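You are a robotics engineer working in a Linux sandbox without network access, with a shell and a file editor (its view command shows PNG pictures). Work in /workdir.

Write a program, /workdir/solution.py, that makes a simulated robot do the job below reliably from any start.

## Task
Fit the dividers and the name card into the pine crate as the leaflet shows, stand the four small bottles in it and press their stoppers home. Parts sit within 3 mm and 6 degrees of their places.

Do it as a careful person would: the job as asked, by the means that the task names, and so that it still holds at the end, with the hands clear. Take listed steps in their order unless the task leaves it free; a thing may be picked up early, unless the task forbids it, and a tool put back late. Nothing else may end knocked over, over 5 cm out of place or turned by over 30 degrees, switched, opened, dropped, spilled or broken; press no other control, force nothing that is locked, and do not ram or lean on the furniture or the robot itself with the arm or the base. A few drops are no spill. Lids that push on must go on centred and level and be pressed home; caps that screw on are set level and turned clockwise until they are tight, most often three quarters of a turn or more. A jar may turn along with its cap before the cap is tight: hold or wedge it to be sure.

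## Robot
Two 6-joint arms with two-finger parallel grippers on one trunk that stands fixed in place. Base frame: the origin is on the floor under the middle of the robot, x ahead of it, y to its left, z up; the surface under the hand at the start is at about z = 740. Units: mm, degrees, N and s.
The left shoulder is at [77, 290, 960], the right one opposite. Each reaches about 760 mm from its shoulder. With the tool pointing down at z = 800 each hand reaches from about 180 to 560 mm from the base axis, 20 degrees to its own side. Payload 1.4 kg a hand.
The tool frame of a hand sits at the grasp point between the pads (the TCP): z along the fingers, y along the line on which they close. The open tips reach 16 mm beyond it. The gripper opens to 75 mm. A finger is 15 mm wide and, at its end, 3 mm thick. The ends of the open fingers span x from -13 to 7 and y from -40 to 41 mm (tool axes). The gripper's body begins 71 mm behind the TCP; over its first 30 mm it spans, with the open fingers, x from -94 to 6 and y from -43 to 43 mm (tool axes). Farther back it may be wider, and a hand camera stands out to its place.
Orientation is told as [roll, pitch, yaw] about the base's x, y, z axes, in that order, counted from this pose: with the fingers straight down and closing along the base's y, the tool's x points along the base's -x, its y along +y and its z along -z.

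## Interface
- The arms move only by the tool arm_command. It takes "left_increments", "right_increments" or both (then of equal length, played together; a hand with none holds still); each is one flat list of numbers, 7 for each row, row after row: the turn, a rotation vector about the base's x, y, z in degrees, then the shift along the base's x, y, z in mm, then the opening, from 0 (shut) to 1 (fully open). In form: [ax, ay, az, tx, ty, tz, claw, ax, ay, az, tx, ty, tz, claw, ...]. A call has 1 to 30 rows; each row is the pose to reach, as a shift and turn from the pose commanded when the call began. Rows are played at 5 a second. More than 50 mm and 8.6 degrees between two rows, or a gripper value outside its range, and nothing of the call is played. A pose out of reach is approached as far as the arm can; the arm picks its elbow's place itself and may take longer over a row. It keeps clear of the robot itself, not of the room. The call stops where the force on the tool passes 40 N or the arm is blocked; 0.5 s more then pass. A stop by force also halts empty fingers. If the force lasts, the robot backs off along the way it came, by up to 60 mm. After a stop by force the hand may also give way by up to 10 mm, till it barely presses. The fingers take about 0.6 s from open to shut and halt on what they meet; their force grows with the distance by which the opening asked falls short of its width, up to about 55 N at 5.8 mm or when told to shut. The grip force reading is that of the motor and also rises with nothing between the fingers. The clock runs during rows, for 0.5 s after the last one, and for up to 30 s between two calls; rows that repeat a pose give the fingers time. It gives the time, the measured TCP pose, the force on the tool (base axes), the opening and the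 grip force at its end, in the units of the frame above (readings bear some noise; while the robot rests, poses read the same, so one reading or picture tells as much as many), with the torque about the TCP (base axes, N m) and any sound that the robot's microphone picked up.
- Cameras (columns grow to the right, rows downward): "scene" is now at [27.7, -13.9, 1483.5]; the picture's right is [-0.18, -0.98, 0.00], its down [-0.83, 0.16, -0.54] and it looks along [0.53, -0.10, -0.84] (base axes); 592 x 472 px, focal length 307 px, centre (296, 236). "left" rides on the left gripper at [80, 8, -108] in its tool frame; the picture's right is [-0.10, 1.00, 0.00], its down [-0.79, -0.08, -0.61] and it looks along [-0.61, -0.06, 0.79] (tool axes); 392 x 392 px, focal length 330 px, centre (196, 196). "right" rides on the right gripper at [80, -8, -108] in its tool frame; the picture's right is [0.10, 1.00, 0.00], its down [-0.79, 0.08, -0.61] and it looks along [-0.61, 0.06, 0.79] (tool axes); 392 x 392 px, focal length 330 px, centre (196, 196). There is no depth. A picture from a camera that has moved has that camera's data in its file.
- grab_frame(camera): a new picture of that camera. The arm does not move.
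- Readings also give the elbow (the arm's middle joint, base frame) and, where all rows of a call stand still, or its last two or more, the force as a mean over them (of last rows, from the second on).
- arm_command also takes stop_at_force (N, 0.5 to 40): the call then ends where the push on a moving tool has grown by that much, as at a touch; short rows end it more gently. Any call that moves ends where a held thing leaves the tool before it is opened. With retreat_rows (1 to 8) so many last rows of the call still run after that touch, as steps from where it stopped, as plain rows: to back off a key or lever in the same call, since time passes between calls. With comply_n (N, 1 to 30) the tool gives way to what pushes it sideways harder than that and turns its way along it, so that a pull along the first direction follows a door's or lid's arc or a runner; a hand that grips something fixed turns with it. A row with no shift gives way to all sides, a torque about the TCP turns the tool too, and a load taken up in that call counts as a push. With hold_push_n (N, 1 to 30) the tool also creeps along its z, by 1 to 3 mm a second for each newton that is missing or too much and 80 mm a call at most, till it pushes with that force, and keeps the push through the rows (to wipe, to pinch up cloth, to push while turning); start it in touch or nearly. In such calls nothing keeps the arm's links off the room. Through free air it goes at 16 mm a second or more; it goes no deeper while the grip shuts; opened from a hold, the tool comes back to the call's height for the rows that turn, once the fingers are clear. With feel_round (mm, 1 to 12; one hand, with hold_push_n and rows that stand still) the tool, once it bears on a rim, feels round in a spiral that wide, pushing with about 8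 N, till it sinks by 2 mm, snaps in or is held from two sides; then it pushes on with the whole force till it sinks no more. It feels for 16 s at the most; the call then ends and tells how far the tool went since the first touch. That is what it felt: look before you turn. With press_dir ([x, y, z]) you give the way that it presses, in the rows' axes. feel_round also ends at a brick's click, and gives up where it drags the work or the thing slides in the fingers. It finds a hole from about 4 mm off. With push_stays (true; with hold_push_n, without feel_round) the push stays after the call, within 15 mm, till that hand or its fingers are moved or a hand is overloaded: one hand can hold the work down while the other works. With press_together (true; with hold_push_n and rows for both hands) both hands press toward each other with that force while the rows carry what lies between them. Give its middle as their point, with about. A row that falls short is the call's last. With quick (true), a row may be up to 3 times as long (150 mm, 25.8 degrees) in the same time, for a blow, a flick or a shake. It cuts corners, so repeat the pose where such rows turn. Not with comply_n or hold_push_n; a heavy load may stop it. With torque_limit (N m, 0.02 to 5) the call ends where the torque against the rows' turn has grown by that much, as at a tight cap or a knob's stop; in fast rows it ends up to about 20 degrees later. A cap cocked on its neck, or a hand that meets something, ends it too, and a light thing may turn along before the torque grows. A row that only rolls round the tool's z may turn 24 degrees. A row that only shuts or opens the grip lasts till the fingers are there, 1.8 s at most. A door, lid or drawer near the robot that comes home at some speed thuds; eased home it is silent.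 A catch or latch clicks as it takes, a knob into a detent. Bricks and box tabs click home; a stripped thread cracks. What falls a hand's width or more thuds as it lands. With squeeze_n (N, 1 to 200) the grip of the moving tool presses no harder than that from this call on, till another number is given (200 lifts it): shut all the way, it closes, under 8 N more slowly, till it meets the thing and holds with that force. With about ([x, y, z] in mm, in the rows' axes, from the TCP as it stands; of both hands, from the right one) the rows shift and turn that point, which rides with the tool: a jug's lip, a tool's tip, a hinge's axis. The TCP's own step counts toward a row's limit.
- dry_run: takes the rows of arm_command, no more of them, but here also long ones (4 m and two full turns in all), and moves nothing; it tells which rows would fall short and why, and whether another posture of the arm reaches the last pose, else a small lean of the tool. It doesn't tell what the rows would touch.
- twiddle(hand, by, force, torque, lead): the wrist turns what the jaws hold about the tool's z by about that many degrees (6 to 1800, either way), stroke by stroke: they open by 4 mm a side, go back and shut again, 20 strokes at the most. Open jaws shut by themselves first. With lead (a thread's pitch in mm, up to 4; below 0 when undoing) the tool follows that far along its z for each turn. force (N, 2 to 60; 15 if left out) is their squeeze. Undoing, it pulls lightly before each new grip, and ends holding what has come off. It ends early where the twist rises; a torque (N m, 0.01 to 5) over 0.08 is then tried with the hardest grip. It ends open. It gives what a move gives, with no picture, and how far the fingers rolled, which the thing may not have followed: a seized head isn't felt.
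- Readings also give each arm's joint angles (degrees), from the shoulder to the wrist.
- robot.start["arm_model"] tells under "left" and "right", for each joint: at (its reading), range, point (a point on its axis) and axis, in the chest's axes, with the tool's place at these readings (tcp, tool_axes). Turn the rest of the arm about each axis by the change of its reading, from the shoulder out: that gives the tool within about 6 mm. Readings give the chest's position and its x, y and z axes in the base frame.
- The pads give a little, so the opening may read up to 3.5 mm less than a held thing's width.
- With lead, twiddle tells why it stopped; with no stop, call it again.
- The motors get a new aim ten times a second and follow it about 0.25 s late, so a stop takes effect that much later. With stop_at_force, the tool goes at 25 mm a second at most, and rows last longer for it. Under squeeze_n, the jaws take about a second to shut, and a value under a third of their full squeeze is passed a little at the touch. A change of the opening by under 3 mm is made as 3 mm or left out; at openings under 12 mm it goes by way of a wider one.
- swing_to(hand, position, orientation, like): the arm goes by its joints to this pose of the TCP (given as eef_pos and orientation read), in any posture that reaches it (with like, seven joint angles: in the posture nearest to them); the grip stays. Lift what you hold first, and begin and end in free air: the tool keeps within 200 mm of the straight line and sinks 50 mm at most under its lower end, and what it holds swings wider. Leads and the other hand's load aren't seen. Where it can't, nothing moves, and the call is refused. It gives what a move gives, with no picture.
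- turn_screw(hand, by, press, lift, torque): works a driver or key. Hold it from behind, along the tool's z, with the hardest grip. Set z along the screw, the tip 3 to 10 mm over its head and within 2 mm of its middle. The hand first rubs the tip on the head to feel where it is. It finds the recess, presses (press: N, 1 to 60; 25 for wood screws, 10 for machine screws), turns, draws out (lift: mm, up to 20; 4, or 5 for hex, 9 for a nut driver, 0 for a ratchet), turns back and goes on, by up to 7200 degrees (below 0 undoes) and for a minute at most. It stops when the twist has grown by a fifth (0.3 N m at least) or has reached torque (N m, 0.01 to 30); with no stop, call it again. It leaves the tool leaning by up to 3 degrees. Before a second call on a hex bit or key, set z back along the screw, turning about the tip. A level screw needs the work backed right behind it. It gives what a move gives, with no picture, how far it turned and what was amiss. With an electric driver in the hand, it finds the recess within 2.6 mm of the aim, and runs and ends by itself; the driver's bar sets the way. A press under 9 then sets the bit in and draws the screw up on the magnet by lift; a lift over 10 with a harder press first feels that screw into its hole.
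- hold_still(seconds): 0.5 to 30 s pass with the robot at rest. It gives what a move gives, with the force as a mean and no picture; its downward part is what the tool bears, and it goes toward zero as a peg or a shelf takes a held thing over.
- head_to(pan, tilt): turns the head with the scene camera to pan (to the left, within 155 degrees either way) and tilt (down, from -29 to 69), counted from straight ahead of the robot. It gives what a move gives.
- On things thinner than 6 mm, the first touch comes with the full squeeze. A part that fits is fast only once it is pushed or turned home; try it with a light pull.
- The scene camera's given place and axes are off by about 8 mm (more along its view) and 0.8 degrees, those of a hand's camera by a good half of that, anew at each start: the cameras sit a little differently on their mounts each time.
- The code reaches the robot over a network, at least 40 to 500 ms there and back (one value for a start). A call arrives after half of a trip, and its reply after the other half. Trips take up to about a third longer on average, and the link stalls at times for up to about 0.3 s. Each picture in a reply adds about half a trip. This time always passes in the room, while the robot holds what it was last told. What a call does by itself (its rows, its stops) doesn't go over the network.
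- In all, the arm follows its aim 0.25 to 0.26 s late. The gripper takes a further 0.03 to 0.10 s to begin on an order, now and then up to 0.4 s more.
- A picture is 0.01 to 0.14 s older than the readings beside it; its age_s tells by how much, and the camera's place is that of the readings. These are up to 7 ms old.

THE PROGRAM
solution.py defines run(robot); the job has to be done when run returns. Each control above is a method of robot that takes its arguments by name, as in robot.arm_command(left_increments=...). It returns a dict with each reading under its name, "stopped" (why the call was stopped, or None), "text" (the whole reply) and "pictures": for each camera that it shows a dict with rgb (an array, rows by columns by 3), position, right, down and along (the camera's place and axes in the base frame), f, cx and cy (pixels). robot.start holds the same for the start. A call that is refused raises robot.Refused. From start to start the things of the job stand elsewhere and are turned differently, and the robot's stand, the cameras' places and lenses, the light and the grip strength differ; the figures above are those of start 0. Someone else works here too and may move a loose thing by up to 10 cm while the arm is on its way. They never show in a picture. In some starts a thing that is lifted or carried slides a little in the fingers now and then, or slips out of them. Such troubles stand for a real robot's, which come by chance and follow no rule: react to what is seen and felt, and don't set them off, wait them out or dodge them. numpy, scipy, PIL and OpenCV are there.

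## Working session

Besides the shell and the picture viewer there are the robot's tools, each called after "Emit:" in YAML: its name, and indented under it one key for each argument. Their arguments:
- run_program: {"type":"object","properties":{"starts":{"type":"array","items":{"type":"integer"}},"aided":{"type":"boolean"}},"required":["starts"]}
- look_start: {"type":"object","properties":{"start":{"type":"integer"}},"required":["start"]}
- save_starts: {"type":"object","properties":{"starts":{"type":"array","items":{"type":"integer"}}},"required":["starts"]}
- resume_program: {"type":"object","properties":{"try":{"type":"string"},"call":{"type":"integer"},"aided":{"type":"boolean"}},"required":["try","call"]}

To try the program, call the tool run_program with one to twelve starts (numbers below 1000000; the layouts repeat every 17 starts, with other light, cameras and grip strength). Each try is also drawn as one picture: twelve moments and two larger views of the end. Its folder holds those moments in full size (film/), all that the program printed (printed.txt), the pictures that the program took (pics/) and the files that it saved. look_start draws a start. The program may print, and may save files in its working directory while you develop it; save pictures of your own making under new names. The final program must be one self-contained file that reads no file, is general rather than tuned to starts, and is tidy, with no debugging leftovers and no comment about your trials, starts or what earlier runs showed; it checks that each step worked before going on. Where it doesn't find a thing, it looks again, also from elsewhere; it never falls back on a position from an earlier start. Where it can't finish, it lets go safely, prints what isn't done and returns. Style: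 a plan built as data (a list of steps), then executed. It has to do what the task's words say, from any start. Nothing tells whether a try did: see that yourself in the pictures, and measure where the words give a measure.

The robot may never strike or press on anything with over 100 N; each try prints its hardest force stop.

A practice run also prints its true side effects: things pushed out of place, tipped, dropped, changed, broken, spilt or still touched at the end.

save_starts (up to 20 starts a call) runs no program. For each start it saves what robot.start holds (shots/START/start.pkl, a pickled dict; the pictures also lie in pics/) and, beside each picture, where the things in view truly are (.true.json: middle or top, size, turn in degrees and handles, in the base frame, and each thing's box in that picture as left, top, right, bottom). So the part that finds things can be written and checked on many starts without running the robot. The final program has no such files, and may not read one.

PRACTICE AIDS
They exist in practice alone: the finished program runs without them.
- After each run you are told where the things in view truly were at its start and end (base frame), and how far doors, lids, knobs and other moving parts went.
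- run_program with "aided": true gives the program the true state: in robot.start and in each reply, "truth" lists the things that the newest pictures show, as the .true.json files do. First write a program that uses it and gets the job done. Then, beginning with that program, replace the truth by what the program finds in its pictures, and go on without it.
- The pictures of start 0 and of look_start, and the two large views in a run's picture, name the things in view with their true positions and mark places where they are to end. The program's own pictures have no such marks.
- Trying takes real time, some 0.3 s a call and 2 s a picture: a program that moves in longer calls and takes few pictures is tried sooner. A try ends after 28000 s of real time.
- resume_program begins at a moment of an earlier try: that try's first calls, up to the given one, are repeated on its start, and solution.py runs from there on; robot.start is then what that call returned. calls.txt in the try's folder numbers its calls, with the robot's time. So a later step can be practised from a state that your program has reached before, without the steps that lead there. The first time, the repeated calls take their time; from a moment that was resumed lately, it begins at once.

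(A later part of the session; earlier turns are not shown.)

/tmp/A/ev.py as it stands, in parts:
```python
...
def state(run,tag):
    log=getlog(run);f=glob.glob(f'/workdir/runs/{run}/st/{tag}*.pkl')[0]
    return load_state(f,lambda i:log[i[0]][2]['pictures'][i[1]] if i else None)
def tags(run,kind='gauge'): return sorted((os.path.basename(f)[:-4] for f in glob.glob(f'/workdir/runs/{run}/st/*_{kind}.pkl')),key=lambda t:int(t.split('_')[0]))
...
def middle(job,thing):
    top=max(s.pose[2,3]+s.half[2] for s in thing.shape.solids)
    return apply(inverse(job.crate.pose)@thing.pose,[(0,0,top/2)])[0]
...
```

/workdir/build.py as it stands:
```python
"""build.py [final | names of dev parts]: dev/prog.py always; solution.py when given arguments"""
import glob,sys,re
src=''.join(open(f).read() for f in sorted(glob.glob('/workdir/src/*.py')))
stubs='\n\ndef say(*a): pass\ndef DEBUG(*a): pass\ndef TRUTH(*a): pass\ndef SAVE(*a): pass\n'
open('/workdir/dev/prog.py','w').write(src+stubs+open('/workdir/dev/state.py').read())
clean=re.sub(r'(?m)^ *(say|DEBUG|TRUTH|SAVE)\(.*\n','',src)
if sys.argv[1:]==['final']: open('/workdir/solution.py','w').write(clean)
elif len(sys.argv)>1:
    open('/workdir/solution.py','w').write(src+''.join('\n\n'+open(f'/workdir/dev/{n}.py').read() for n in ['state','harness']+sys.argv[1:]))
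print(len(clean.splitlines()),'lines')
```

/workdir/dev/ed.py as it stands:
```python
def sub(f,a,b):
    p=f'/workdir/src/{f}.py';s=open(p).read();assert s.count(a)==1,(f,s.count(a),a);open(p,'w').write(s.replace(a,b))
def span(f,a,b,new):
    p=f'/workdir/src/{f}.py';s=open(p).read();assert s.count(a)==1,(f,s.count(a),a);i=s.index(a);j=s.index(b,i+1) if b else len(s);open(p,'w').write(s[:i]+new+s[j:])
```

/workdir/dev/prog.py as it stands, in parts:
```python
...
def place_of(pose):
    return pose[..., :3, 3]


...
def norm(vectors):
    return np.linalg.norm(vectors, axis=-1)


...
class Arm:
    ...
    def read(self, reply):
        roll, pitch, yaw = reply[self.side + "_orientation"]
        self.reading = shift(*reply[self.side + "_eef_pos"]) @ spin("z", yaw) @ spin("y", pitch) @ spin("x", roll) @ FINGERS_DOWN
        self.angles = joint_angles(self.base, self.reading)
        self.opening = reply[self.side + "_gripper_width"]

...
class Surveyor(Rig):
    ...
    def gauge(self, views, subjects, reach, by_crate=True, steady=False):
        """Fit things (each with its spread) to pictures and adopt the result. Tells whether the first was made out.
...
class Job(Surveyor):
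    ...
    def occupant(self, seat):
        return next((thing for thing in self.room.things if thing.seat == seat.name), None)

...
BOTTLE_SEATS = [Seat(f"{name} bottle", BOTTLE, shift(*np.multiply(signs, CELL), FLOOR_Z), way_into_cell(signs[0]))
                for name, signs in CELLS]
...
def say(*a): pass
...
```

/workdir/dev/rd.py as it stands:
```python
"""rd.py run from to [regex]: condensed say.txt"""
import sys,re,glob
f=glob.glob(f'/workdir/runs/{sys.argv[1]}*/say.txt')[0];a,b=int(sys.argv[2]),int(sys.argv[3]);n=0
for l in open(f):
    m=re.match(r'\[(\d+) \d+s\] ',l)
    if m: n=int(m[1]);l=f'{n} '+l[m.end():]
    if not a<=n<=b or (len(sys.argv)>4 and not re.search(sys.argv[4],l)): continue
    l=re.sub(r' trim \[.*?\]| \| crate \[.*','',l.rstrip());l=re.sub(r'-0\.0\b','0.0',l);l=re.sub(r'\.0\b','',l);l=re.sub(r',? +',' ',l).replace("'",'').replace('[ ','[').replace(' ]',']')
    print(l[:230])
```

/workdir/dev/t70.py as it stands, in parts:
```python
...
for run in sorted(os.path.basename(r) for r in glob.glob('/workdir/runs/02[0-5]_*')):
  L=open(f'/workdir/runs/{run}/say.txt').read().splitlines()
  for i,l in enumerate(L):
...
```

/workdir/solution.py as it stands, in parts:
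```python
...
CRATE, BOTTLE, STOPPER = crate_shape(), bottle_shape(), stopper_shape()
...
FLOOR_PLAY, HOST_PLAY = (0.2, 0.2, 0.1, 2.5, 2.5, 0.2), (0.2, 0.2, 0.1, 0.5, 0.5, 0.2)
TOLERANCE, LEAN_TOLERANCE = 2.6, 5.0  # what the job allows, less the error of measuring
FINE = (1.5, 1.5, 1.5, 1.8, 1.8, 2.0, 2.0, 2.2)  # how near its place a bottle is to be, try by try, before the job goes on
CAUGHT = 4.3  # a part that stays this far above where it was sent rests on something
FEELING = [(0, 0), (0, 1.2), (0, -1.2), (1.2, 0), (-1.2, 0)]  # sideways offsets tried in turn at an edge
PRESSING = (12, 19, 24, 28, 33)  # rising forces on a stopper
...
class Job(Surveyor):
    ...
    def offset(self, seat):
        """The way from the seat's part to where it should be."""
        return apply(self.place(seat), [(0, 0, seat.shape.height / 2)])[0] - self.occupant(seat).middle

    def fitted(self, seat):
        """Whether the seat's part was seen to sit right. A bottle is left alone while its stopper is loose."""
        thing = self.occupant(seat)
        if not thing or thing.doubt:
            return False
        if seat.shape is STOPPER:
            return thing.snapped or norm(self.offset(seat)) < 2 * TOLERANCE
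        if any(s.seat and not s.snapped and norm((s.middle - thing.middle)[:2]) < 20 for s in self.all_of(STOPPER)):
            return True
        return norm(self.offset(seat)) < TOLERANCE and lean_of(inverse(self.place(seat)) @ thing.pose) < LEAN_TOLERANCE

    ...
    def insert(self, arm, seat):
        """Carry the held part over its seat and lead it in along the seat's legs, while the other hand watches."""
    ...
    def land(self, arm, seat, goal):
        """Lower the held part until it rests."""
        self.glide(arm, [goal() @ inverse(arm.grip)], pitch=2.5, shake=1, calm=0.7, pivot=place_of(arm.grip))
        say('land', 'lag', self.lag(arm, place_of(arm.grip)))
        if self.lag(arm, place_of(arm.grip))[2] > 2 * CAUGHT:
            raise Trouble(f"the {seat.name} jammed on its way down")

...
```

```bash
cd /workdir; ls runs/030_start163 | tr '\n' ' '; cat > dev/ends030.py <<'EOF'
# run: (centre, [long, short, card], bottles)
E={'029_start162':((435,40),[(436,40),(435,41),(365,41)],[(467,7),(465,74),(405,6),(405,74)]),
'030_start163':((435,90),[(436,90),(436,91),(366,91)],[(406,125),(465,54),(468,126),(407,56)]),
'030_start164':((435,190),[(435,190),(435,190),(365,190)],[(466,224),(465,156),(405,156),(405,225)]),
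'030_start165':((485,140),[(486,140),(485,140),(414,140)],[(516,174),(457,106),(455,175),(516,105)]),
'030_start166':((485,40),[(485,40),(486,40),(415,40)],[(515,74),(454,76),(516,6),(455,6)]),
'030_start167':((535,-10),[(536,-10),(536,-10),(465,-10)],[(568,-44),(506,-45),(566,23),(507,24)]),
'030_start168':((535,140),[(536,141),(535,140),(465,141)],[(566,175),(505,174),(567,108),(505,106)]),
'030_start169':((435,90),[(436,90),(435,90),(365,90)],[(465,55),(405,56),(466,125),(405,125)]),
'030_start170':((485,40),[(486,40),(485,40),(415,41)],[(517,75),(456,7),(514,6),(456,75)]),
'030_start171':((535,40),[(536,40),(535,40),(465,40)],[(505,74),(566,6),(506,6),(566,75)]),
'030_start172':((535,140),[(535,140),(534,140),(464,140)],[(565,176),(504,106),(503,177),(565,107)]),
'030_start173':((435,140),[(436,140),(436,140),(365,139)],[(466,107),(407,175),(406,105),(467,174)]),
'030_start174':((485,140),[(486,140),(485,140),(415,140)],[(517,175),(456,105),(515,105),(455,175)])}
EOF
cd dev; cat > t73.py <<'EOF'
from ev import *
from ends030 import E
prog.SAVE=prog.DEBUG=prog.TRUTH=prog.say=lambda *a:None
D=[]
for run,(c,pl,bs) in E.items():
    job=state(run,tags(run,'step')[-1])[0]
    tag=tags(run)[-1];out=[]
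    est=[]
    for head in (1,0):
        j,views,subj,reach,by,steady=state(run,tag)
        pre=[middle(j,j.occupant(s))[:2]-place_of(s.pose)[:2] for s in BOTTLE_SEATS]
        j.gauge(views if head else views[:2],subj,reach,by,steady)
        est.append([middle(j,j.occupant(s))[:2]-place_of(s.pose)[:2] for s in BOTTLE_SEATS])
    for k,s in enumerate(BOTTLE_SEATS):
        p=place_of(s.pose)[:2];t=min((np.subtract(b,c)-p for b in bs),key=norm)
        fin=middle(job,job.occupant(s))[:2]-p
        D.append([t,fin,est[0][k],est[1][k],pre[k]])
        out.append('T(%4.1f %4.1f) F(%4.1f %4.1f) G(%4.1f %4.1f)'%(*t,*fin,*est[0][k]))
    print(run[-3:],' | '.join(out))
D=np.array(D)
for i,n in enumerate(['final','gauge head','gauge nohead','before'],1):
    e=D[:,i]-D[:,0];print(n,'bias',e.mean(0).round(2),'sd',e.std(0).round(2),'by seat',e.reshape(-1,4,2).mean(0).round(1).tolist())
print('truth mean',D[:,0].reshape(-1,4,2).mean(0).round(2).tolist(),D[:,0].std(0))
EOF
OMP_NUM_THREADS=1 python3 t73.py
```

```text
calls.txt dbg film film.png log.pkl pics printed.txt say.txt solution.py st 162 T(-0.1 -0.6) F(-0.3 -1.2) G(-0.4 -0.8) | T( 1.9  1.6) F( 1.3  1.0) G( 1.3  1.0) | T( 0.1 -0.6) F(-0.1 -0.8) G(-0.2 -0.7) | T( 0.1  0.6) F( 0.1 -0.2) G( 0.0 -0.3)
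163 T( 2.9  1.4) F( 1.9  1.2) G( 2.2  1.4) | T(-0.1 -1.4) F(-0.5 -1.7) G(-0.5 -1.4) | T( 1.1  0.4) F(-0.0  0.2) G( 0.0  0.4) | T( 2.1  0.6) F( 0.2  0.9) G( 0.4  0.9)
164 T( 0.9 -0.6) F( 0.5 -0.6) G( 0.6 -0.5) | T(-0.1  0.6) F( 0.1  0.5) G( 0.1  0.7) | T( 0.1  0.4) F(-0.5  0.2) G(-0.5  0.2) | T( 0.1  0.6) F(-0.7  1.0) G(-0.7  1.1)
165 T( 0.9 -0.6) F( 0.5 -0.1) G( 0.4 -0.3) | T( 0.9 -0.4) F( 0.3 -1.4) G( 0.3 -1.4) | T( 0.1  0.4) F( 0.4 -0.2) G(-0.3 -0.8) | T( 2.1  0.6) F( 2.4  0.6) G( 1.6  0.3)
166 T(-0.1 -0.6) F(-0.7 -0.5) G(-0.3 -0.4) | T( 0.9  0.6) F( 0.4  0.1) G( 0.5  0.1) | T(-0.9  1.4) F(-1.3  0.7) G(-1.5  0.7) | T( 0.1  0.6) F(-0.7 -0.0) G(-0.9  0.2)
167 T( 0.9 -1.6) F( 0.3 -0.4) G( 0.6 -0.5) | T( 2.9  0.6) F( 2.4  0.1) G( 2.7 -0.0) | T( 2.1 -0.6) F( 0.9 -0.1) G( 0.7  0.0) | T( 1.1 -0.4) F( 0.3  0.1) G( 0.6 -0.1)
168 T( 0.9  0.4) F( 0.0 -0.0) G( 0.1  0.0) | T( 1.9  2.6) F( 1.6  1.3) G( 1.8  1.4) | T( 0.1 -0.6) F(-0.5 -1.1) G(-0.6 -1.2) | T( 0.1  0.6) F(-0.0 -0.4) G(-0.1 -0.6)
169 T( 0.9  0.4) F( 0.7 -0.5) G( 1.0 -0.8) | T(-0.1 -0.4) F(-0.6 -0.4) G(-0.7 -0.3) | T( 0.1  0.4) F(-0.5  0.7) G(-1.0  0.6) | T( 0.1  0.6) F(-0.9  0.5) G(-1.6  1.0)
170 T( 1.9  0.4) F( 1.7 -0.3) G( 2.2 -0.4) | T(-1.1  0.6) F(-1.3  0.3) G(-1.4  0.5) | T( 1.1  0.4) F( 0.4  0.1) G( 0.0  0.0) | T( 1.1  1.6) F( 0.6  0.4) G( 0.6  0.4)
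171 T( 0.9  0.4) F( 0.3  0.5) G( 0.3  0.5) | T( 0.9  0.6) F( 0.3  1.2) G(-0.0  1.2) | T( 0.1 -0.6) F(-0.3 -0.5) G(-0.3 -0.6) | T( 1.1  0.6) F( 1.1  0.5) G( 1.4  0.8)
172 T(-0.1  1.4) F( 0.8  1.2) G( 1.0  1.3) | T(-0.1  1.6) F( 0.8  1.1) G( 0.8  1.1) | T(-1.9  2.4) F(-1.8  1.4) G(-1.7  1.4) | T(-0.9  0.6) F(-0.5  0.4) G(-0.5  0.7)
173 T( 1.9 -0.6) F( 0.7 -0.6) G( 0.1 -0.1) | T( 0.9  1.6) F( 0.3  1.4) G( 0.4  1.4) | T( 2.1  0.4) F( 0.7  1.0) G( 0.2  1.4) | T( 1.1 -0.4) F(-0.1 -0.9) G(-0.1 -0.6)
174 T( 1.9  0.4) F( 1.4  0.2) G( 1.7  0.5) | T(-0.1 -0.4) F(-0.3 -0.7) G( 0.3 -0.1) | T( 0.1  0.4) F(-0.8 -0.2) G(-0.7  0.0) | T( 1.1 -0.4) F( 1.0 -0.7) G( 1.0 -0.5)
final bias [-0.46 -0.24] sd [0.52 0.49] by seat [[-0.5, -0.1], [-0.3, -0.4], [-0.6, -0.2], [-0.5, -0.3]]
gauge head bias [-0.48 -0.17] sd [0.61 0.56] by seat [[-0.3, -0.0], [-0.2, -0.3], [-0.8, -0.2], [-0.6, -0.2]]
gauge nohead bias [-0.48 -0.18] sd [0.65 0.54] by seat [[-0.5, -0.0], [-0.2, -0.3], [-0.7, -0.1], [-0.5, -0.3]]
before bias [-0.41 -0.31] sd [0.66 0.52] by seat [[-0.6, -0.2], [-0.2, -0.5], [-0.4, -0.2], [-0.4, -0.3]]
truth mean [[1.05, 0.02], [0.67, 0.6], [0.33, 0.32], [0.72, 0.45]] [0.99 0.86]
```

```bash
cd /workdir/dev; cat > t74.py <<'EOF'
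from ev import *
from ends030 import E
prog.SAVE=prog.DEBUG=prog.TRUTH=prog.say=lambda *a:None
for run in E:
    H={s.name:[] for s in BOTTLE_SEATS}
    for tag in tags(run,'step'):
        job=state(run,tag)[0]
        if not job.crate: continue
        for s in BOTTLE_SEATS:
            if job.occupant(s):
                e=tuple((middle(job,job.occupant(s))[:2]-place_of(s.pose)[:2]).round(1))
                if not H[s.name] or norm(np.subtract(e,H[s.name][-1][1]))>0.45: H[s.name].append((tag[:3],e))
    L=open(f'/workdir/runs/{run}/say.txt').read().splitlines()
    print(run[-3:],'adjusts',[l.split()[0][1:] for l in L if ' adjust ' in l])
    for n,h in H.items(): print('    ',n[:11].ljust(11),' '.join('%s(%.1f %.1f)'%(t,*e) for t,e in h))
EOF
OMP_NUM_THREADS=1 python3 t74.py
```

```text
162 adjusts ['311']
     back left b 229(-0.3 -1.2)
     back right  270(0.7 0.5) 398(1.1 0.8)
     front left  334(-0.3 -0.8)
     front right 398(-0.0 0.2)
163 adjusts ['200', '222', '246', '315', '340', '362', '385', '408', '472', '593', '616']
     back left b 269(1.3 0.8) 801(1.9 1.2)
     back right  431(-0.1 -1.2) 639(-0.6 -1.9)
     front left  495(-0.2 -0.3) 801(-0.0 0.2)
     front right 639(-0.0 1.1)
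164 adjusts ['326']
     back left b 191(0.2 -0.5)
     back right  238(-0.1 0.3)
     front left  285(-0.6 0.3)
     front right 348(-1.0 0.8)
165 adjusts ['265']
     back left b 183(0.9 0.1)
     back right  226(0.2 -0.9) 468(2.6 -1.4) 473(0.3 -1.4)
     front left  285(-0.1 0.1) 468(1.1 0.3) 473(0.4 -0.2)
     front right 323(1.3 0.3) 468(3.3 1.0) 473(2.4 0.6)
166 adjusts []
     back left b 213(-1.1 -0.8) 512(-0.7 -0.5)
     back right  259(0.2 -0.1)
     front left  305(-1.1 0.8)
     front right 351(-0.8 -0.0)
167 adjusts ['209', '276', '536']
     back left b 232(-0.1 0.6) 299(-0.7 0.7) 412(-0.2 1.1) 531(-2.3 2.2) 560(-0.1 -0.3)
     back right  299(1.1 -0.4) 342(1.9 -0.0) 565(2.4 0.1)
     front left  342(1.2 -0.7) 560(1.0 -0.2)
     front right 385(0.3 -0.0)
168 adjusts ['259', '325']
     back left b 202(0.4 0.7) 283(-0.2 -0.1)
     back right  283(0.6 0.3) 346(1.1 1.0) 398(1.8 1.0)
     front left  346(-0.6 -0.9)
     front right 398(-0.2 -0.6)
169 adjusts []
     back left b 180(-0.1 -0.6) 341(0.1 -0.1) 492(0.7 -0.5)
     back right  228(-0.6 -0.7)
     front left  268(-0.5 0.5) 437(-0.1 0.8)
     front right 341(-0.9 0.1) 478(-0.3 0.1) 492(-0.9 0.5)
170 adjusts ['215', '284', '389']
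     back left b 238(0.9 -0.1) 556(1.7 -0.3)
     back right  306(-1.4 -0.1)
     front left  349(0.6 -0.4) 410(0.8 0.1)
     front right 410(0.6 0.7)
171 adjusts ['299', '324', '347']
     back left b 206(-0.1 0.7)
     back right  249(0.6 1.0) 371(-0.0 2.0) 410(0.5 1.5)
     front left  371(-0.6 -0.6)
     front right 410(0.8 0.5)
172 adjusts ['318', '342', '364', '501']
     back left b 268(0.6 0.2) 433(0.6 0.8)
     back right  388(0.5 0.9)
     front left  433(-1.3 0.6) 525(-1.8 1.0)
     front right 525(-0.6 -0.0)
173 adjusts ['206', '333', '429', '452']
     back left b 229(1.0 -0.3) 356(1.1 -1.1) 639(0.7 -0.6)
     back right  280(-0.2 1.4) 543(0.3 1.4)
     front left  356(0.7 0.4) 581(1.3 0.5) 639(0.7 1.0)
     front right 475(0.0 -1.2)
174 adjusts ['178']
     back left b 200(1.4 0.2) 328(1.0 -0.1) 569(1.4 0.2)
     back right  246(-0.9 -1.1) 370(-0.4 -1.2) 569(-0.3 -0.7)
     front left  328(-0.9 -0.3)
     front right 370(0.9 -0.9)
```

```bash
cd /workdir; python3 dev/rd.py 030_start172 20 150 | cut -c1-215 | grep -v survey; grep -c RETRY runs/030_*/say.txt | tr '\n' ' '; grep -h RETRY runs/030_*/say.txt | cut -c1-120
```

```text
34 cal right [0.94 0.98 0.8 0.89 0.88 0.99]
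36 ===== fit the long divider
36 plan long divider [511. 374. 786.] 0 left tilt 20 [-0. 31. 69.] lean 0 score 33 direct
39 gauge [long divider] n [[52]] sup [0.78] x [[0.1 -0.2 0.2 1.2 2.1 0.8]]
41 gauge [long divider] n [[56 43]] sup [0.82] x [[0 0 0 0.4 -0.1 0] [0.2 0.3 -0.1 0.1 -0.4 -0.5]]
43 closed 4.8 lag [0.97 -0.42 0.38] off [0.11 -0.11 -0. 0.18 -1.07 0.41]
44 lifted 4.8 [-1.19 0.53 -2.16]
46 gauge [long divider] n [[34]] sup [0.92] x [[-1.3 1 -0.4 1.3 0.2 0.7]]
49 look right 6 1 [-191. -239. 83.]
55 askew 178 169 [1.8 -1.3 0.6 -1.2 -0.1 -3.1]
55 gauge [long divider crate] n [[31 116 58] [93 121 89]] sup [0.88 0.84] x [[-0.5 -0.2 -0.2 -1.1 -0.7 -1.1] [-0.1 0 -0.4 4.3 0.6 -1.8] [0 0 0 0.4 -0.2 0] [1 -1 0.5 0.5 0 -2.7]]
62 gauge [long divider crate] calm n [[26 115 54] [111 110 90]] sup [0.84 0.89] x [[0 -0.1 0.1 0.4 0.5 0.9] [0 0 0 -0.1 0.1 -0.1] [0 0 0 0.2 0 0.1] [-0.4 0.1 -0.3 -0.2 0.1 0.9]]
62 aim [[0.2 -0.3 0.9] [-0.3 -0.3 0.8]] lag [0.27 0.06 0.85]
63 pass lag [0.07 -0.17 1.43] (0 0)
64 land lag [4.03 -5.43 31.15]
64 RETRY the long divider jammed on its way down
66 look right 4 1 [-253. -80. 185.]
70 askew 25 84 [0.6 -19.9 0.4 -0.1 -0.3 1.1]
70 gauge [long divider crate] n [[32 71 8] [105 89 52]] sup [0.93 0.88] x [[0.1 0.2 0.2 0.9 0.5 0.3] [-0.1 -0.1 -0.2 -0.9 -2 0.9] [0 0 0 0.5 -0.1 0.2] [0.6 -19.9 0.4 -0.1 -0.3 1.1]]
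70 RETRY the long divider has swung in the fingers
72 look right 57 0.93 [-77. -262. 180.]
76 askew 171 175 [0.1 0.1 -0.1 0.9 0. 0.2]
76 gauge [long divider crate] n [[28 97 58] [91 137 99]] sup [0.94 0.87] x [[0 0.2 0.3 0.7 0 0.3] [-0.2 0.1 0 -1.8 -0.5 -1.2] [0 0 0 0.6 0 0.2] [0.2 0 -0.1 0.8 0.1 0.2]]
80 gauge [long divider crate] calm n [[28 96 55] [105 146 93]] sup [0.91 0.92] x [[0 0 -0.1 -0.3 -1 0.1] [0 0 0 0 0.1 -0.1] [0 0 0 0.2 0 0.1] [0 0.1 0 0 -0.1 0.1]]
80 aim [[-0.2 1.1 0.9] [0.5 1.1 0.9]] lag [0.12 0.04 0.9]
87 gauge [long divider crate] calm n [[29 93 49] [107 144 101]] sup [0.88 0.93] x [[0 0 0 0.1 0.4 -0.2] [0 0 0 0 -0.1 -0.2] [0 0 0 0.2 0.1 0.2] [0 0 0 -0.2 0 -0.1]]
87 aim [[-0.2 -1.4 -0.5] [0.2 -1.4 -0.8]] lag [-0.1 0.72 -0.36]
91 gauge [long divider crate] calm n [[29 92 48] [106 143 97]] sup [0.87 0.92] x [[0 0 0 -0.2 -0.3 -0.1] [0 0 0 0.1 0 -0.1] [0 0 0 0.2 0.1 0.1] [0 0.1 0 0 0 0.1]]
91 aim [[0.1 0.3 0.5] [0.3 0.3 0.4]] lag [0.05 0.2 0.68]
92 pass lag [-0.38 0.14 2.47] (0 0)
93 land lag [0.95 -0.65 12.21]
93 RETRY the long divider jammed on its way down
95 look right 57 1 [-176. -227. 143.]
99 askew 130 121 [-0.1 1.4 0.1 -1.4 -0. -0.4]
99 gauge [long divider crate] n [[28 89 32] [100 139 71]] sup [0.88 0.91] x [[0 0.1 0.2 1.1 0.2 0.4] [-0.2 0 0 1.9 -1.5 0.4] [0 0 0 0.9 -0.3 0.4] [-0.1 0.8 0 -0.5 0 0.1]]
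103 gauge [long divider crate] calm n [[29 96 31] [107 140 71]] sup [0.9 0.94] x [[0 0 0 0.1 0.4 -0.1] [0 0 0 0 0.1 0.1] [0 0 0 0.2 -0.1 0.1] [0 0.1 -0.1 -0.1 0 0]]
103 aim [[0.7 -0.9 -0.9] [0.5 -0.9 -1.2]] lag [-0.59 0.4 -0.84]
107 gauge [long divider crate] calm n [[28 97 32] [107 137 71]] sup [0.91 0.93] x [[0 0 0 0.1 -0.7 0] [0 0 0 0.1 0 -0.1] [0 0 0 0.2 -0.1 0.1] [0 0 0 -0.1 0 0]]
107 aim [[-0.3 0.1 -0.6] [-0.2 0.1 -0.7]] lag [0.14 0.57 -0.53]
108 pass lag [0.33 -0.45 -0.57] (0 0)
109 land lag [0.85 -0.96 10.05]
109 RETRY the long divider jammed on its way down
110 TROUBLE the long divider jammed on its way down
110 ===== fit the long divider
114 gauge [long divider] n [[31]] sup [0.97] x [[0 -0.5 0.3 -0.6 -0.1 -0.7]]
115 look right 54 1 [-99. -253. 93.]
119 askew 165 170 [-0. 2.2 -0.2 -0.3 0. 0.3]
119 gauge [long divider crate] n [[30 96 56] [97 131 82]] sup [0.91 0.86] x [[0 -0.1 0 -0.5 -0.6 0.2] [-0.2 0.1 0.1 4 0.6 -0.5] [0 0 0 0.9 -0.2 0.3] [0 0.9 -0.1 1.2 0 1.2]]
124 gauge [long divider crate] calm n [[29 95 49] [109 131 86]] sup [0.87 0.92] x [[0 0 0 0.1 0.7 -0.1] [0 0 0 0 0.1 -0.1] [0 0 0 0.2 0 0.1] [-0.1 0.2 -0.1 -0.1 0 -0.1]]
124 aim [[0.7 -0.8 0.6] [0.6 -0.8 0.6]] lag [-0.58 0.2 0.76]
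131 gauge [long divider crate] calm n [[30 98 48] [109 133 83]] sup [0.89 0.92] x [[0 0 0.1 0.1 0.7 -0.4] [0 0 0 0 0 0] [0 0 0 0.2 0 0.1] [0 0 0 0.1 0.1 0.1]]
131 aim [[-0.2 -0.2 -0.4] [-0.2 -0.2 -0.8]] lag [0.16 -0.39 -0.2]
132 pass lag [-0.14 0.32 1.05] (0 0)
133 land lag [0.45 -0.31 8.59]
133 release lag [0.45 -0.31 8.59]
139 askew 197 130 [3. 0.4 -0.1 -0.1 3.7 -6.4]
139 gauge [long divider crate] n [[96 84 53] [113 140 95]] sup [0.85 0.89] x [[-0.1 0 -0.1 -0.3 -1.9 0.7] [0 0 0 -0.2 0 0] [0 0 0 0.8 -0.1 0.2] [0.3 0.1 -0.2 0.1 0.1 -8]]
139 ===== fit the short divider
139 plan short divider [601. 376. 786.] 0 left tilt 40 [-0. 29. 68.] lean 0 score 8 direct
141 gauge [short divider] n [[71]] sup [0.96] x [[0.2 0.1 0 1.2 0.1 1]]
143 gauge [short divider] n [[72 74]] sup [0.98] x [[0 0 -0.1 0.3 -0.2 -0.3] [0.1 -0.1 0 0.6 0.6 -0.6]]
147 closed 6 lag [-0.69 1.07 -1.51] off [-6.17 0.46 -1.87 -0.37 -2.76 -1.83]
148 lifted 4.8 [-0.37 -1.86 -5.28]
150 gauge [short divider] n [[43]] sup [0.93] x [[0 -2.7 0.6 0.5 -0.2 2.5]]
runs/030_start163/say.txt:0 runs/030_start164/say.txt:0 runs/030_start165/say.txt:0 runs/030_start166/say.txt:0 runs/030_start167/say.txt:0 runs/030_start168/say.txt:0 runs/030_start169/say.txt:0 runs/030_start170/say.txt:0 runs/030_start171/say.txt:0 runs/030_start172/say.txt:4 runs/030_start173/say.txt:0 runs/030_start174/say.txt:1 [64 206s] RETRY the long divider jammed on its way down
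[70 217s] RETRY the long divider has swung in the fingers
[93 265s] RETRY the long divider jammed on its way down
[109 297s] RETRY the long divider jammed on its way down
[280 606s] RETRY the front left bottle caught on an edge
```

```bash
cd /workdir; cat > /tmp/e.py <<'EOF'
import sys; sys.path.insert(0,'/workdir/dev')
from ed import *
sub('i_job','''TOLERANCE, LEAN_TOLERANCE = 2.6, 5.0  # what the job allows, less the error of measuring
FINE = (1.5, 1.5, 1.5, 1.8, 1.8, 2.0, 2.0, 2.2)  # how near its place a bottle is to be, try by try, before the job goes on
CAUGHT = 4.3  # a part that stays this far above where it was sent rests on something
''','''PLATE_TOLERANCE, BOTTLE_TOLERANCE, LEAN_TOLERANCE = 2.6, 2.1, 5.0  # what the job allows, less the error of measuring
FINE = (1.5, 1.5, 1.5, 1.7, 1.7, 1.9, 1.9, 2.0)  # how near its place a bottle is to be, try by try, before the job goes on
CAUGHT, JAMMED = 4.3, 15.0  # a part that stays this far above where it was sent rests on an edge, or will not slide home
''')
sub('i_job','norm(self.offset(seat)) < 2 * TOLERANCE','norm(self.offset(seat)) < 2 * PLATE_TOLERANCE')
sub('i_job','''        return norm(self.offset(seat)) < TOLERANCE and lean_of''','''        tolerance = BOTTLE_TOLERANCE if seat.shape is BOTTLE else PLATE_TOLERANCE
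        return norm(self.offset(seat)) < tolerance and lean_of''')
sub('i_job','> 2 * CAUGHT:','> JAMMED:')
sub('i_job','''PLATE_TOLERANCE, BOTTLE_TOLERANCE, LEAN_TOLERANCE = 2.6, 2.1, 5.0  # what the job allows, less the error of measuring
''','''PLATE_TOLERANCE, BOTTLE_TOLERANCE, LEAN_TOLERANCE = 2.6, 2.1, 5.0  # what the job allows, less the error of measuring
STOPPER_SLACK = 5.2  # how far from home a stopper may sit before it is pressed
''')
sub('i_job','2 * PLATE_TOLERANCE','STOPPER_SLACK')
EOF
python3 /tmp/e.py; python3 build.py final; grep -n "say\|DEBUG\|TRUTH\|SAVE\|open(" solution.py; awk 'length>135' solution.py | wc -l; python3 -m pyflakes solution.py 2>&1 | head; sed -n 1,330p solution.py
```

```text
2199 lines
3
python3.13: No module named pyflakes
"""Assemble the bottle crate: two dividers, the name card, four bottles and their stoppers.

The head camera maps the table. The hand cameras are calibrated on their own fingers and on
the crate, and then measure every part before it is gripped, while it is held and after it is
let go. The job is a list of steps (see plan), each with an action and a check.
Units are mm, degrees and N; poses are 4 x 4 matrices in the robot's base frame.
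"""
import contextlib
import functools
import itertools
from collections import Counter, namedtuple

import cv2
import numpy as np
from scipy.ndimage import gaussian_filter1d
from scipy.optimize import least_squares
from scipy.sparse.csgraph import dijkstra
from scipy.spatial.transform import Rotation

TABLE_Z = 740.0
BOARD_Z = 749.0
UP = np.array([0.0, 0.0, 1.0])


class Trouble(Exception):
    """Something did not go as intended; the step may be tried again."""


# ---------------------------------------------------------------------------- geometry

def shift(x=0.0, y=0.0, z=0.0):
    pose = np.tile(np.eye(4), np.broadcast(x, y, z).shape + (1, 1))
    pose[..., 0, 3], pose[..., 1, 3], pose[..., 2, 3] = x, y, z
    return pose


def spin(axis, degrees):
    """Turn about a coordinate axis ("x", "y" or "z"); the angle may be an array."""
    i, j = {"x": (1, 2), "y": (2, 0), "z": (0, 1)}[axis]
    angle = np.radians(degrees)
    pose = np.tile(np.eye(4), np.shape(angle) + (1, 1))
    pose[..., i, i] = pose[..., j, j] = np.cos(angle)
    pose[..., j, i] = np.sin(angle)
    pose[..., i, j] = -np.sin(angle)
    return pose


def motion(six):
    """Pose from a rotation vector and a shift."""
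    pose = np.eye(4)
    pose[:3, :3] = cv2.Rodrigues(np.radians(np.asarray(six[:3], float)))[0]
    pose[:3, 3] = six[3:]
    return pose


def turn_of(pose):
    return Rotation.from_matrix(pose[..., :3, :3]).as_rotvec(degrees=True)


def inverse(pose):
    return np.linalg.inv(pose)


def apply(pose, points):
    return np.asarray(points, float) @ np.swapaxes(pose[..., :3, :3], -1, -2) + pose[..., None, :3, 3]


def place_of(pose):
    return pose[..., :3, 3]


def difference(goal, pose):
    """Turn and shift, in base axes, that lead from pose to goal."""
    return np.concatenate([turn_of(goal @ inverse(pose)), place_of(goal) - place_of(pose)], -1)


def moved(pose, six):
    """The pose turned about its own origin and shifted, in base axes."""
    result = motion(six)
    result[:3, :3] = result[:3, :3] @ pose[:3, :3]
    result[:3, 3] += pose[:3, 3]
    return result


def about(point, six):
    """The motion that turns about a point and shifts, in base axes."""
    return moved(shift(*point), six) @ shift(*-point)


def between(start, end, count):
    """Poses along the straight line from start (left out) to end."""
    step = difference(end, start)
    return np.array([moved(start, step * (k + 1) / count) for k in range(count)])


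def norm(vectors):
    return np.linalg.norm(vectors, axis=-1)


def unit(vectors):
    return vectors / np.maximum(norm(vectors), 1e-9)[..., None]


def dot(a, b):
    return (a * b).sum(-1)


def lean_of(pose):
    return float(np.degrees(np.arccos(np.clip(pose[2, 2], -1, 1))))


def heading_of(pose):
    """The direction in which the pose's z axis leans."""
    return float(np.degrees(np.arctan2(pose[1, 2], pose[0, 2])))


Solid = namedtuple("Solid", "pose half round")


def box(x0, x1, y0, y1, z0, z1):
    low, high = np.array([x0, y0, z0], float), np.array([x1, y1, z1], float)
    return Solid(shift(*(low + high) / 2), abs(high - low) / 2, False)


def cylinder(radius, z0, z1):
    return Solid(shift(z=(z0 + z1) / 2), np.array([radius, radius, (z1 - z0) / 2]), True)


class Solids:
    """Boxes and cylinders, for distances and for lines of sight."""

    def __init__(self, solids):
        self.inward = inverse(np.array([s.pose for s in solids]).reshape(-1, 4, 4))
        self.half = np.array([s.half for s in solids]).reshape(-1, 1, 3)
        self.round = np.array([s.round for s in solids], bool)

    def distance(self, points):
        """Distance of each point from the nearest solid, below zero inside it."""
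        local = apply(self.inward, points.reshape(-1, 3))
        beyond = abs(local) - self.half
        beyond[self.round, :, 0] = norm(local[self.round, :, :2]) - self.half[self.round, :, 0]
        beyond[self.round, :, 1] = -1e3
        distance = norm(np.maximum(beyond, 0)) + np.minimum(beyond.max(-1), 0)
        return distance.min(0, initial=1e3).reshape(points.shape[:-1])

    def hide(self, eye, points):
        """Which points lie behind a solid, seen from the eye. One that holds the eye hides nothing."""
        half = self.half - 0.6
        start = apply(self.inward, eye[None])
        ray = apply(self.inward, points) - start + 1e-7
        ends = np.array([(-half - start) / ray, (half - start) / ray])
        enter, leave = ends.min(0), ends.max(0)
        a, b = dot(ray[..., :2], ray[..., :2]), dot(ray[..., :2], start[..., :2])
        root = b * b - a * (dot(start[..., :2], start[..., :2]) - half[..., 0] ** 2)
        reach = np.sign(root) * np.sqrt(abs(root))
        enter[self.round, :, 0] = ((-b - reach) / a)[self.round]
        leave[self.round, :, 0] = ((-b + reach) / a)[self.round]
        enter, leave = enter.max(-1), leave.min(-1)
        return ((enter < leave) & (enter < 1) & (enter > 0)).any(0)


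# ------------------------------------------------------------------------------ shapes

X, Y, Z = np.eye(3)
RED, GREEN, DARK, ANY = range(4)
TONES = np.array([[3.0, -3.0, 0.0], [-3.0, 3.0, 0.0], [-0.6, -0.6, -0.6], [0.0, 0.0, 0.0]])

Edge = namedtuple("Edge", "points along face other crease tone")
Outline = namedtuple("Outline", "points along outward rim tone")


def straight(start, end, face, other, crease=False, tone=RED, pitch=5.0):
    """Samples of the edge between two faces. A crease also shows where both faces are seen."""
    start, end = np.array(start, float), np.array(end, float)
    count = max(2, int(norm(end - start) / pitch))
    points = start + np.linspace(0.06, 0.94, count)[:, None] * (end - start)
    return Edge(points, *(np.array([v] * count) for v in (unit(end - start), face, other, crease, tone)))


def ring(radius, z, axial, radial=1, slope=0.0, crease=False, tone=ANY, count=36):
    """Samples of the circular edge between a cylinder and an end face, which may slope."""
    out = spin("z", np.arange(count) * 360 / count)[:, :3, 0]
    return Edge(out * radius + z * Z, np.cross(Z, out), out * radial, unit(axial * Z + slope * out),
                *(np.array([v] * count) for v in (crease, tone)))


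def box_edges(solid, **style):
    edges = []
    for along, a, b in ((X, Y, Z), (Y, Z, X), (Z, X, Y)):
        for face, other in itertools.product((a, -a), (b, -b)):
            middle = place_of(solid.pose) + (face + other) * solid.half
            edges.append(straight(middle - along * solid.half, middle + along * solid.half, face, other, **style))
    return edges


class Shape:
    """A rigid part: solids for clearances, edges and turned flanks for fitting it to pictures."""

    def __init__(self, solids, edges=(), flanks=(), balls=None, opaque=None):
        self.solids, self.opaque = solids, opaque or solids
        self.edges = Edge(*map(np.concatenate, zip(*edges))) if edges else None
        self.flanks = np.array([(*(np.add(low, np.subtract(high, low) * t)), *unit(np.subtract(high, low)), tone)
                                for low, high, count, tone in flanks for t in np.linspace(0, 1, count)])
        self.balls = balls
        self.height = max(s.pose[2, 3] + s.half[2] for s in solids)

    def outline(self, eye):
        """The edges that may show from the eye, in the part's own frame."""
        edges = self.edges
        ray = unit(eye - edges.points)
        a, b = dot(edges.face, ray), dot(edges.other, ray)
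        rim = (a > 0) != (b > 0)
        shown = rim | (edges.crease & (np.minimum(a, b) > 0.03))
        parts = [(edges.points[shown], edges.along[shown], (edges.face + edges.other)[shown],
                  rim[shown], np.where(rim, edges.tone, ANY)[shown])]
        if len(self.flanks):
            r, z, dr, dz, tone = self.flanks.T
            cosine = (r + dr * (eye[2] - z) / dz) / max(norm(eye[:2]), 1e-3)
            shown = abs(cosine) < 0.9
            for side in (1, -1):
                angle = np.arctan2(eye[1], eye[0]) + side * np.arccos(np.clip(cosine, -1, 1))
                out = np.c_[np.cos(angle), np.sin(angle), 0 * angle]
                parts.append([v[shown] for v in (out * r[:, None] + np.outer(z, Z), out * dr[:, None] + np.outer(dz, Z),
                                                 out, shown, tone.astype(int))])
        return Outline(*map(np.concatenate, zip(*parts)))


CRATE_OUT, CRATE_IN, RIM_Z, FLOOR_Z = (65.5, 74.5), (57.6, 66.8), 69.3, 8.0
POCKET_X, POCKET_FLOOR_Z, POCKET_TOP_Z = -70.7, 45.0, 58.0
CELL = (30.1, 34.6)
DIVIDER_HEIGHT, BOTTLE_HEIGHT, COLLAR_RADIUS = 74.0, 190.0, 13.35
CORK_RADIUS, CORK_LENGTH, CAP_RADIUS, STOPPER_HEIGHT = 8.9, 19.0, 14.4, 31.0


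def crate_shape():
    (ox, oy), (ix, iy), top = CRATE_OUT, CRATE_IN, RIM_Z
    solids = [box(-ix, ix, -iy, iy, 0, FLOOR_Z), box(-75.5, -ox, -36, 36, 41.5, POCKET_TOP_Z)]
    edges = []
    for s in (1, -1):
        solids += [box(s * ix, s * ox, -oy, oy, 0, top), box(-ox, ox, s * iy, s * oy, 0, top)]
        edges += [straight((s * ox, -oy, top), (s * ox, oy, top), s * X, Z),
                  straight((-ox, s * oy, top), (ox, s * oy, top), s * Y, Z),
                  straight((s * ix, -iy, top), (s * ix, iy, top), -s * X, Z, crease=True, tone=ANY),
                  straight((-ix, s * iy, top), (ix, s * iy, top), -s * Y, Z, crease=True, tone=ANY),
                  straight((s * ox, -30, 0), (s * ox, 30, 0), s * X, -Z),
                  straight((-25, s * oy, 0), (25, s * oy, 0), s * Y, -Z)]
        edges += [straight((s * ox, t * oy, 12), (s * ox, t * oy, top), s * X, t * Y) for t in (1, -1)]
    return Shape(solids, edges)


def plate_shape(length, thickness, height):
    """A plate standing along y, with its origin in the middle of its lower edge."""
    solid = box(-thickness / 2, thickness / 2, -length / 2, length / 2, 0, height)
    balls = [(0, y, z, 4) for y in np.linspace(3 - length / 2, length / 2 - 3, 9) for z in np.linspace(4, height - 4, 4)]
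    return Shape([solid], box_edges(solid, crease=True, pitch=4.0), balls=np.array(balls))


def bottle_shape():
    """Origin in the middle of the base. The pink filling and the collar are what shows."""
    solids = [cylinder(25.5, 0, 108), cylinder(22, 108, 120), cylinder(17.5, 120, 133),
              cylinder(12.3, 133, 168), cylinder(COLLAR_RADIUS, 168, BOTTLE_HEIGHT)]
    edges = [ring(COLLAR_RADIUS, BOTTLE_HEIGHT, 1, crease=True), ring(9.4, BOTTLE_HEIGHT, 1, -1),
             ring(COLLAR_RADIUS, 168, -1), ring(9.7, 152.1, 1, tone=RED, count=20),
             ring(23, 105, 1, slope=2.5, tone=RED), ring(23, 4, -1, tone=RED)]
    flanks = [((23.1, 7), (23.1, 22), 7, RED), ((23.1, 78), (23.1, 100), 10, RED), ((22.65, 107), (10.75, 137), 12, RED),
              ((9.8, 141), (9.8, 150), 4, RED), ((COLLAR_RADIUS, 170), (COLLAR_RADIUS, 188), 7, ANY)]
    balls = [(0, 0, z, 26) for z in (26, 48, 70, 92, 108)] + [(0, 0, 135, 18), (0, 0, 158, 14), (0, 0, 178, 16)]
    balls += [(*19.5 * spin("z", a)[:2, 0], 6, 6) for a in range(0, 360, 45)]
    return Shape(solids, edges, flanks, np.array(balls), opaque=[cylinder(21, 8, 100)])


def stopper_shape():
    """Origin in the middle of the cork's end."""
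    solids = [cylinder(CORK_RADIUS, 0, CORK_LENGTH), cylinder(CAP_RADIUS, CORK_LENGTH, STOPPER_HEIGHT)]
    edges = [ring(CAP_RADIUS - 0.3, STOPPER_HEIGHT, 1, crease=True, tone=DARK), ring(CAP_RADIUS, CORK_LENGTH, -1, tone=DARK),
             ring(CORK_RADIUS - 1.8, 0, -1, tone=RED, count=20)]
    flanks = [((CAP_RADIUS, CORK_LENGTH + 2), (CAP_RADIUS, STOPPER_HEIGHT - 2), 5, DARK),
              ((CORK_RADIUS, 3), (CORK_RADIUS, CORK_LENGTH - 2), 6, RED)]
    return Shape(solids, edges, flanks, np.array([(0, 0, 9, 9.5), (0, 0, 24, 15.5)]))


class Fingers:
    """The outline of the two fingers as their own camera sees them, in the tool frame."""

    opaque = []
    CORNERS = np.array([[-52.1, 2.34, -36.9], [-26.0, 0.59, -7.6], [-17.5, 0.05, 1.85], [-4.95, 0.0, 15.5],
                        [5.1, 0.12, 16.0], [5.95, 2.63, 16.0], [6.1, 7.5, -11.7], [6.4, 22.45, -48.0]])

    def __init__(self, opening):
        self.sides = [(self.CORNERS + opening / 2 * Y) * (1, s, 1) for s in (1, -1)]

    def outline(self, eye):
        points, along, outward = [], [], []
        for sign, corners in zip((1, -1), self.sides):
            for start, end, count in zip(corners, corners[1:], (14, 6, 6, 2, 2, 12, 14)):
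                points += [start + (end - start) * (k + 0.5) / count for k in range(count)]
                along += [unit(end - start)] * count
                outward += [sign * np.cross(end - start, start - eye)] * count
        count = len(points)
        return Outline(np.array(points), np.array(along), np.array(outward), np.ones(count, bool), np.full(count, DARK))


CRATE, BOTTLE, STOPPER = crate_shape(), bottle_shape(), stopper_shape()
NAMES = {BOTTLE: "bottle", STOPPER: "stopper"}  # the round parts, which may stand anywhere
LONG_DIVIDER = plate_shape(132, 5, DIVIDER_HEIGHT)
SHORT_DIVIDER = plate_shape(114, 5, DIVIDER_HEIGHT)
CARD = plate_shape(64, 3, 52)
FOUR_BOTTLES = Shape([box(-56, 56, -60, 60, 0, 115), box(-44, 44, -48, 48, 0, BOTTLE_HEIGHT + 12)])
BOARD_SOLID = box(-160, 160, -400, 400, TABLE_Z - BOARD_Z, 0)
BOARD = Shape([BOARD_SOLID], box_edges(BOARD_SOLID, tone=GREEN, pitch=12.0))


class Thing:
    """A part and where it is thought to be; doubt is how far off that may be."""

    def __init__(self, name, shape, pose, doubt=0.0):
        self.name, self.shape, self.pose, self.doubt = name, shape, pose, doubt
        self.seat = self.grasp = None  # the name of the seat that it is in or over, and how it was last gripped
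        self.origin, self.moves, self.snapped = pose, 0, False  # origin: where it last stood loose

    @property
    def middle(self):
        return apply(self.pose, [(0, 0, self.shape.height / 2)])[0]

    def solids(self, pose=None, grown=0.0):
        pose = self.pose if pose is None else pose
        return [Solid(pose @ s.pose, s.half + grown, s.round) for s in self.shape.solids]


# -------------------------------------------------------------------------------- arms
```

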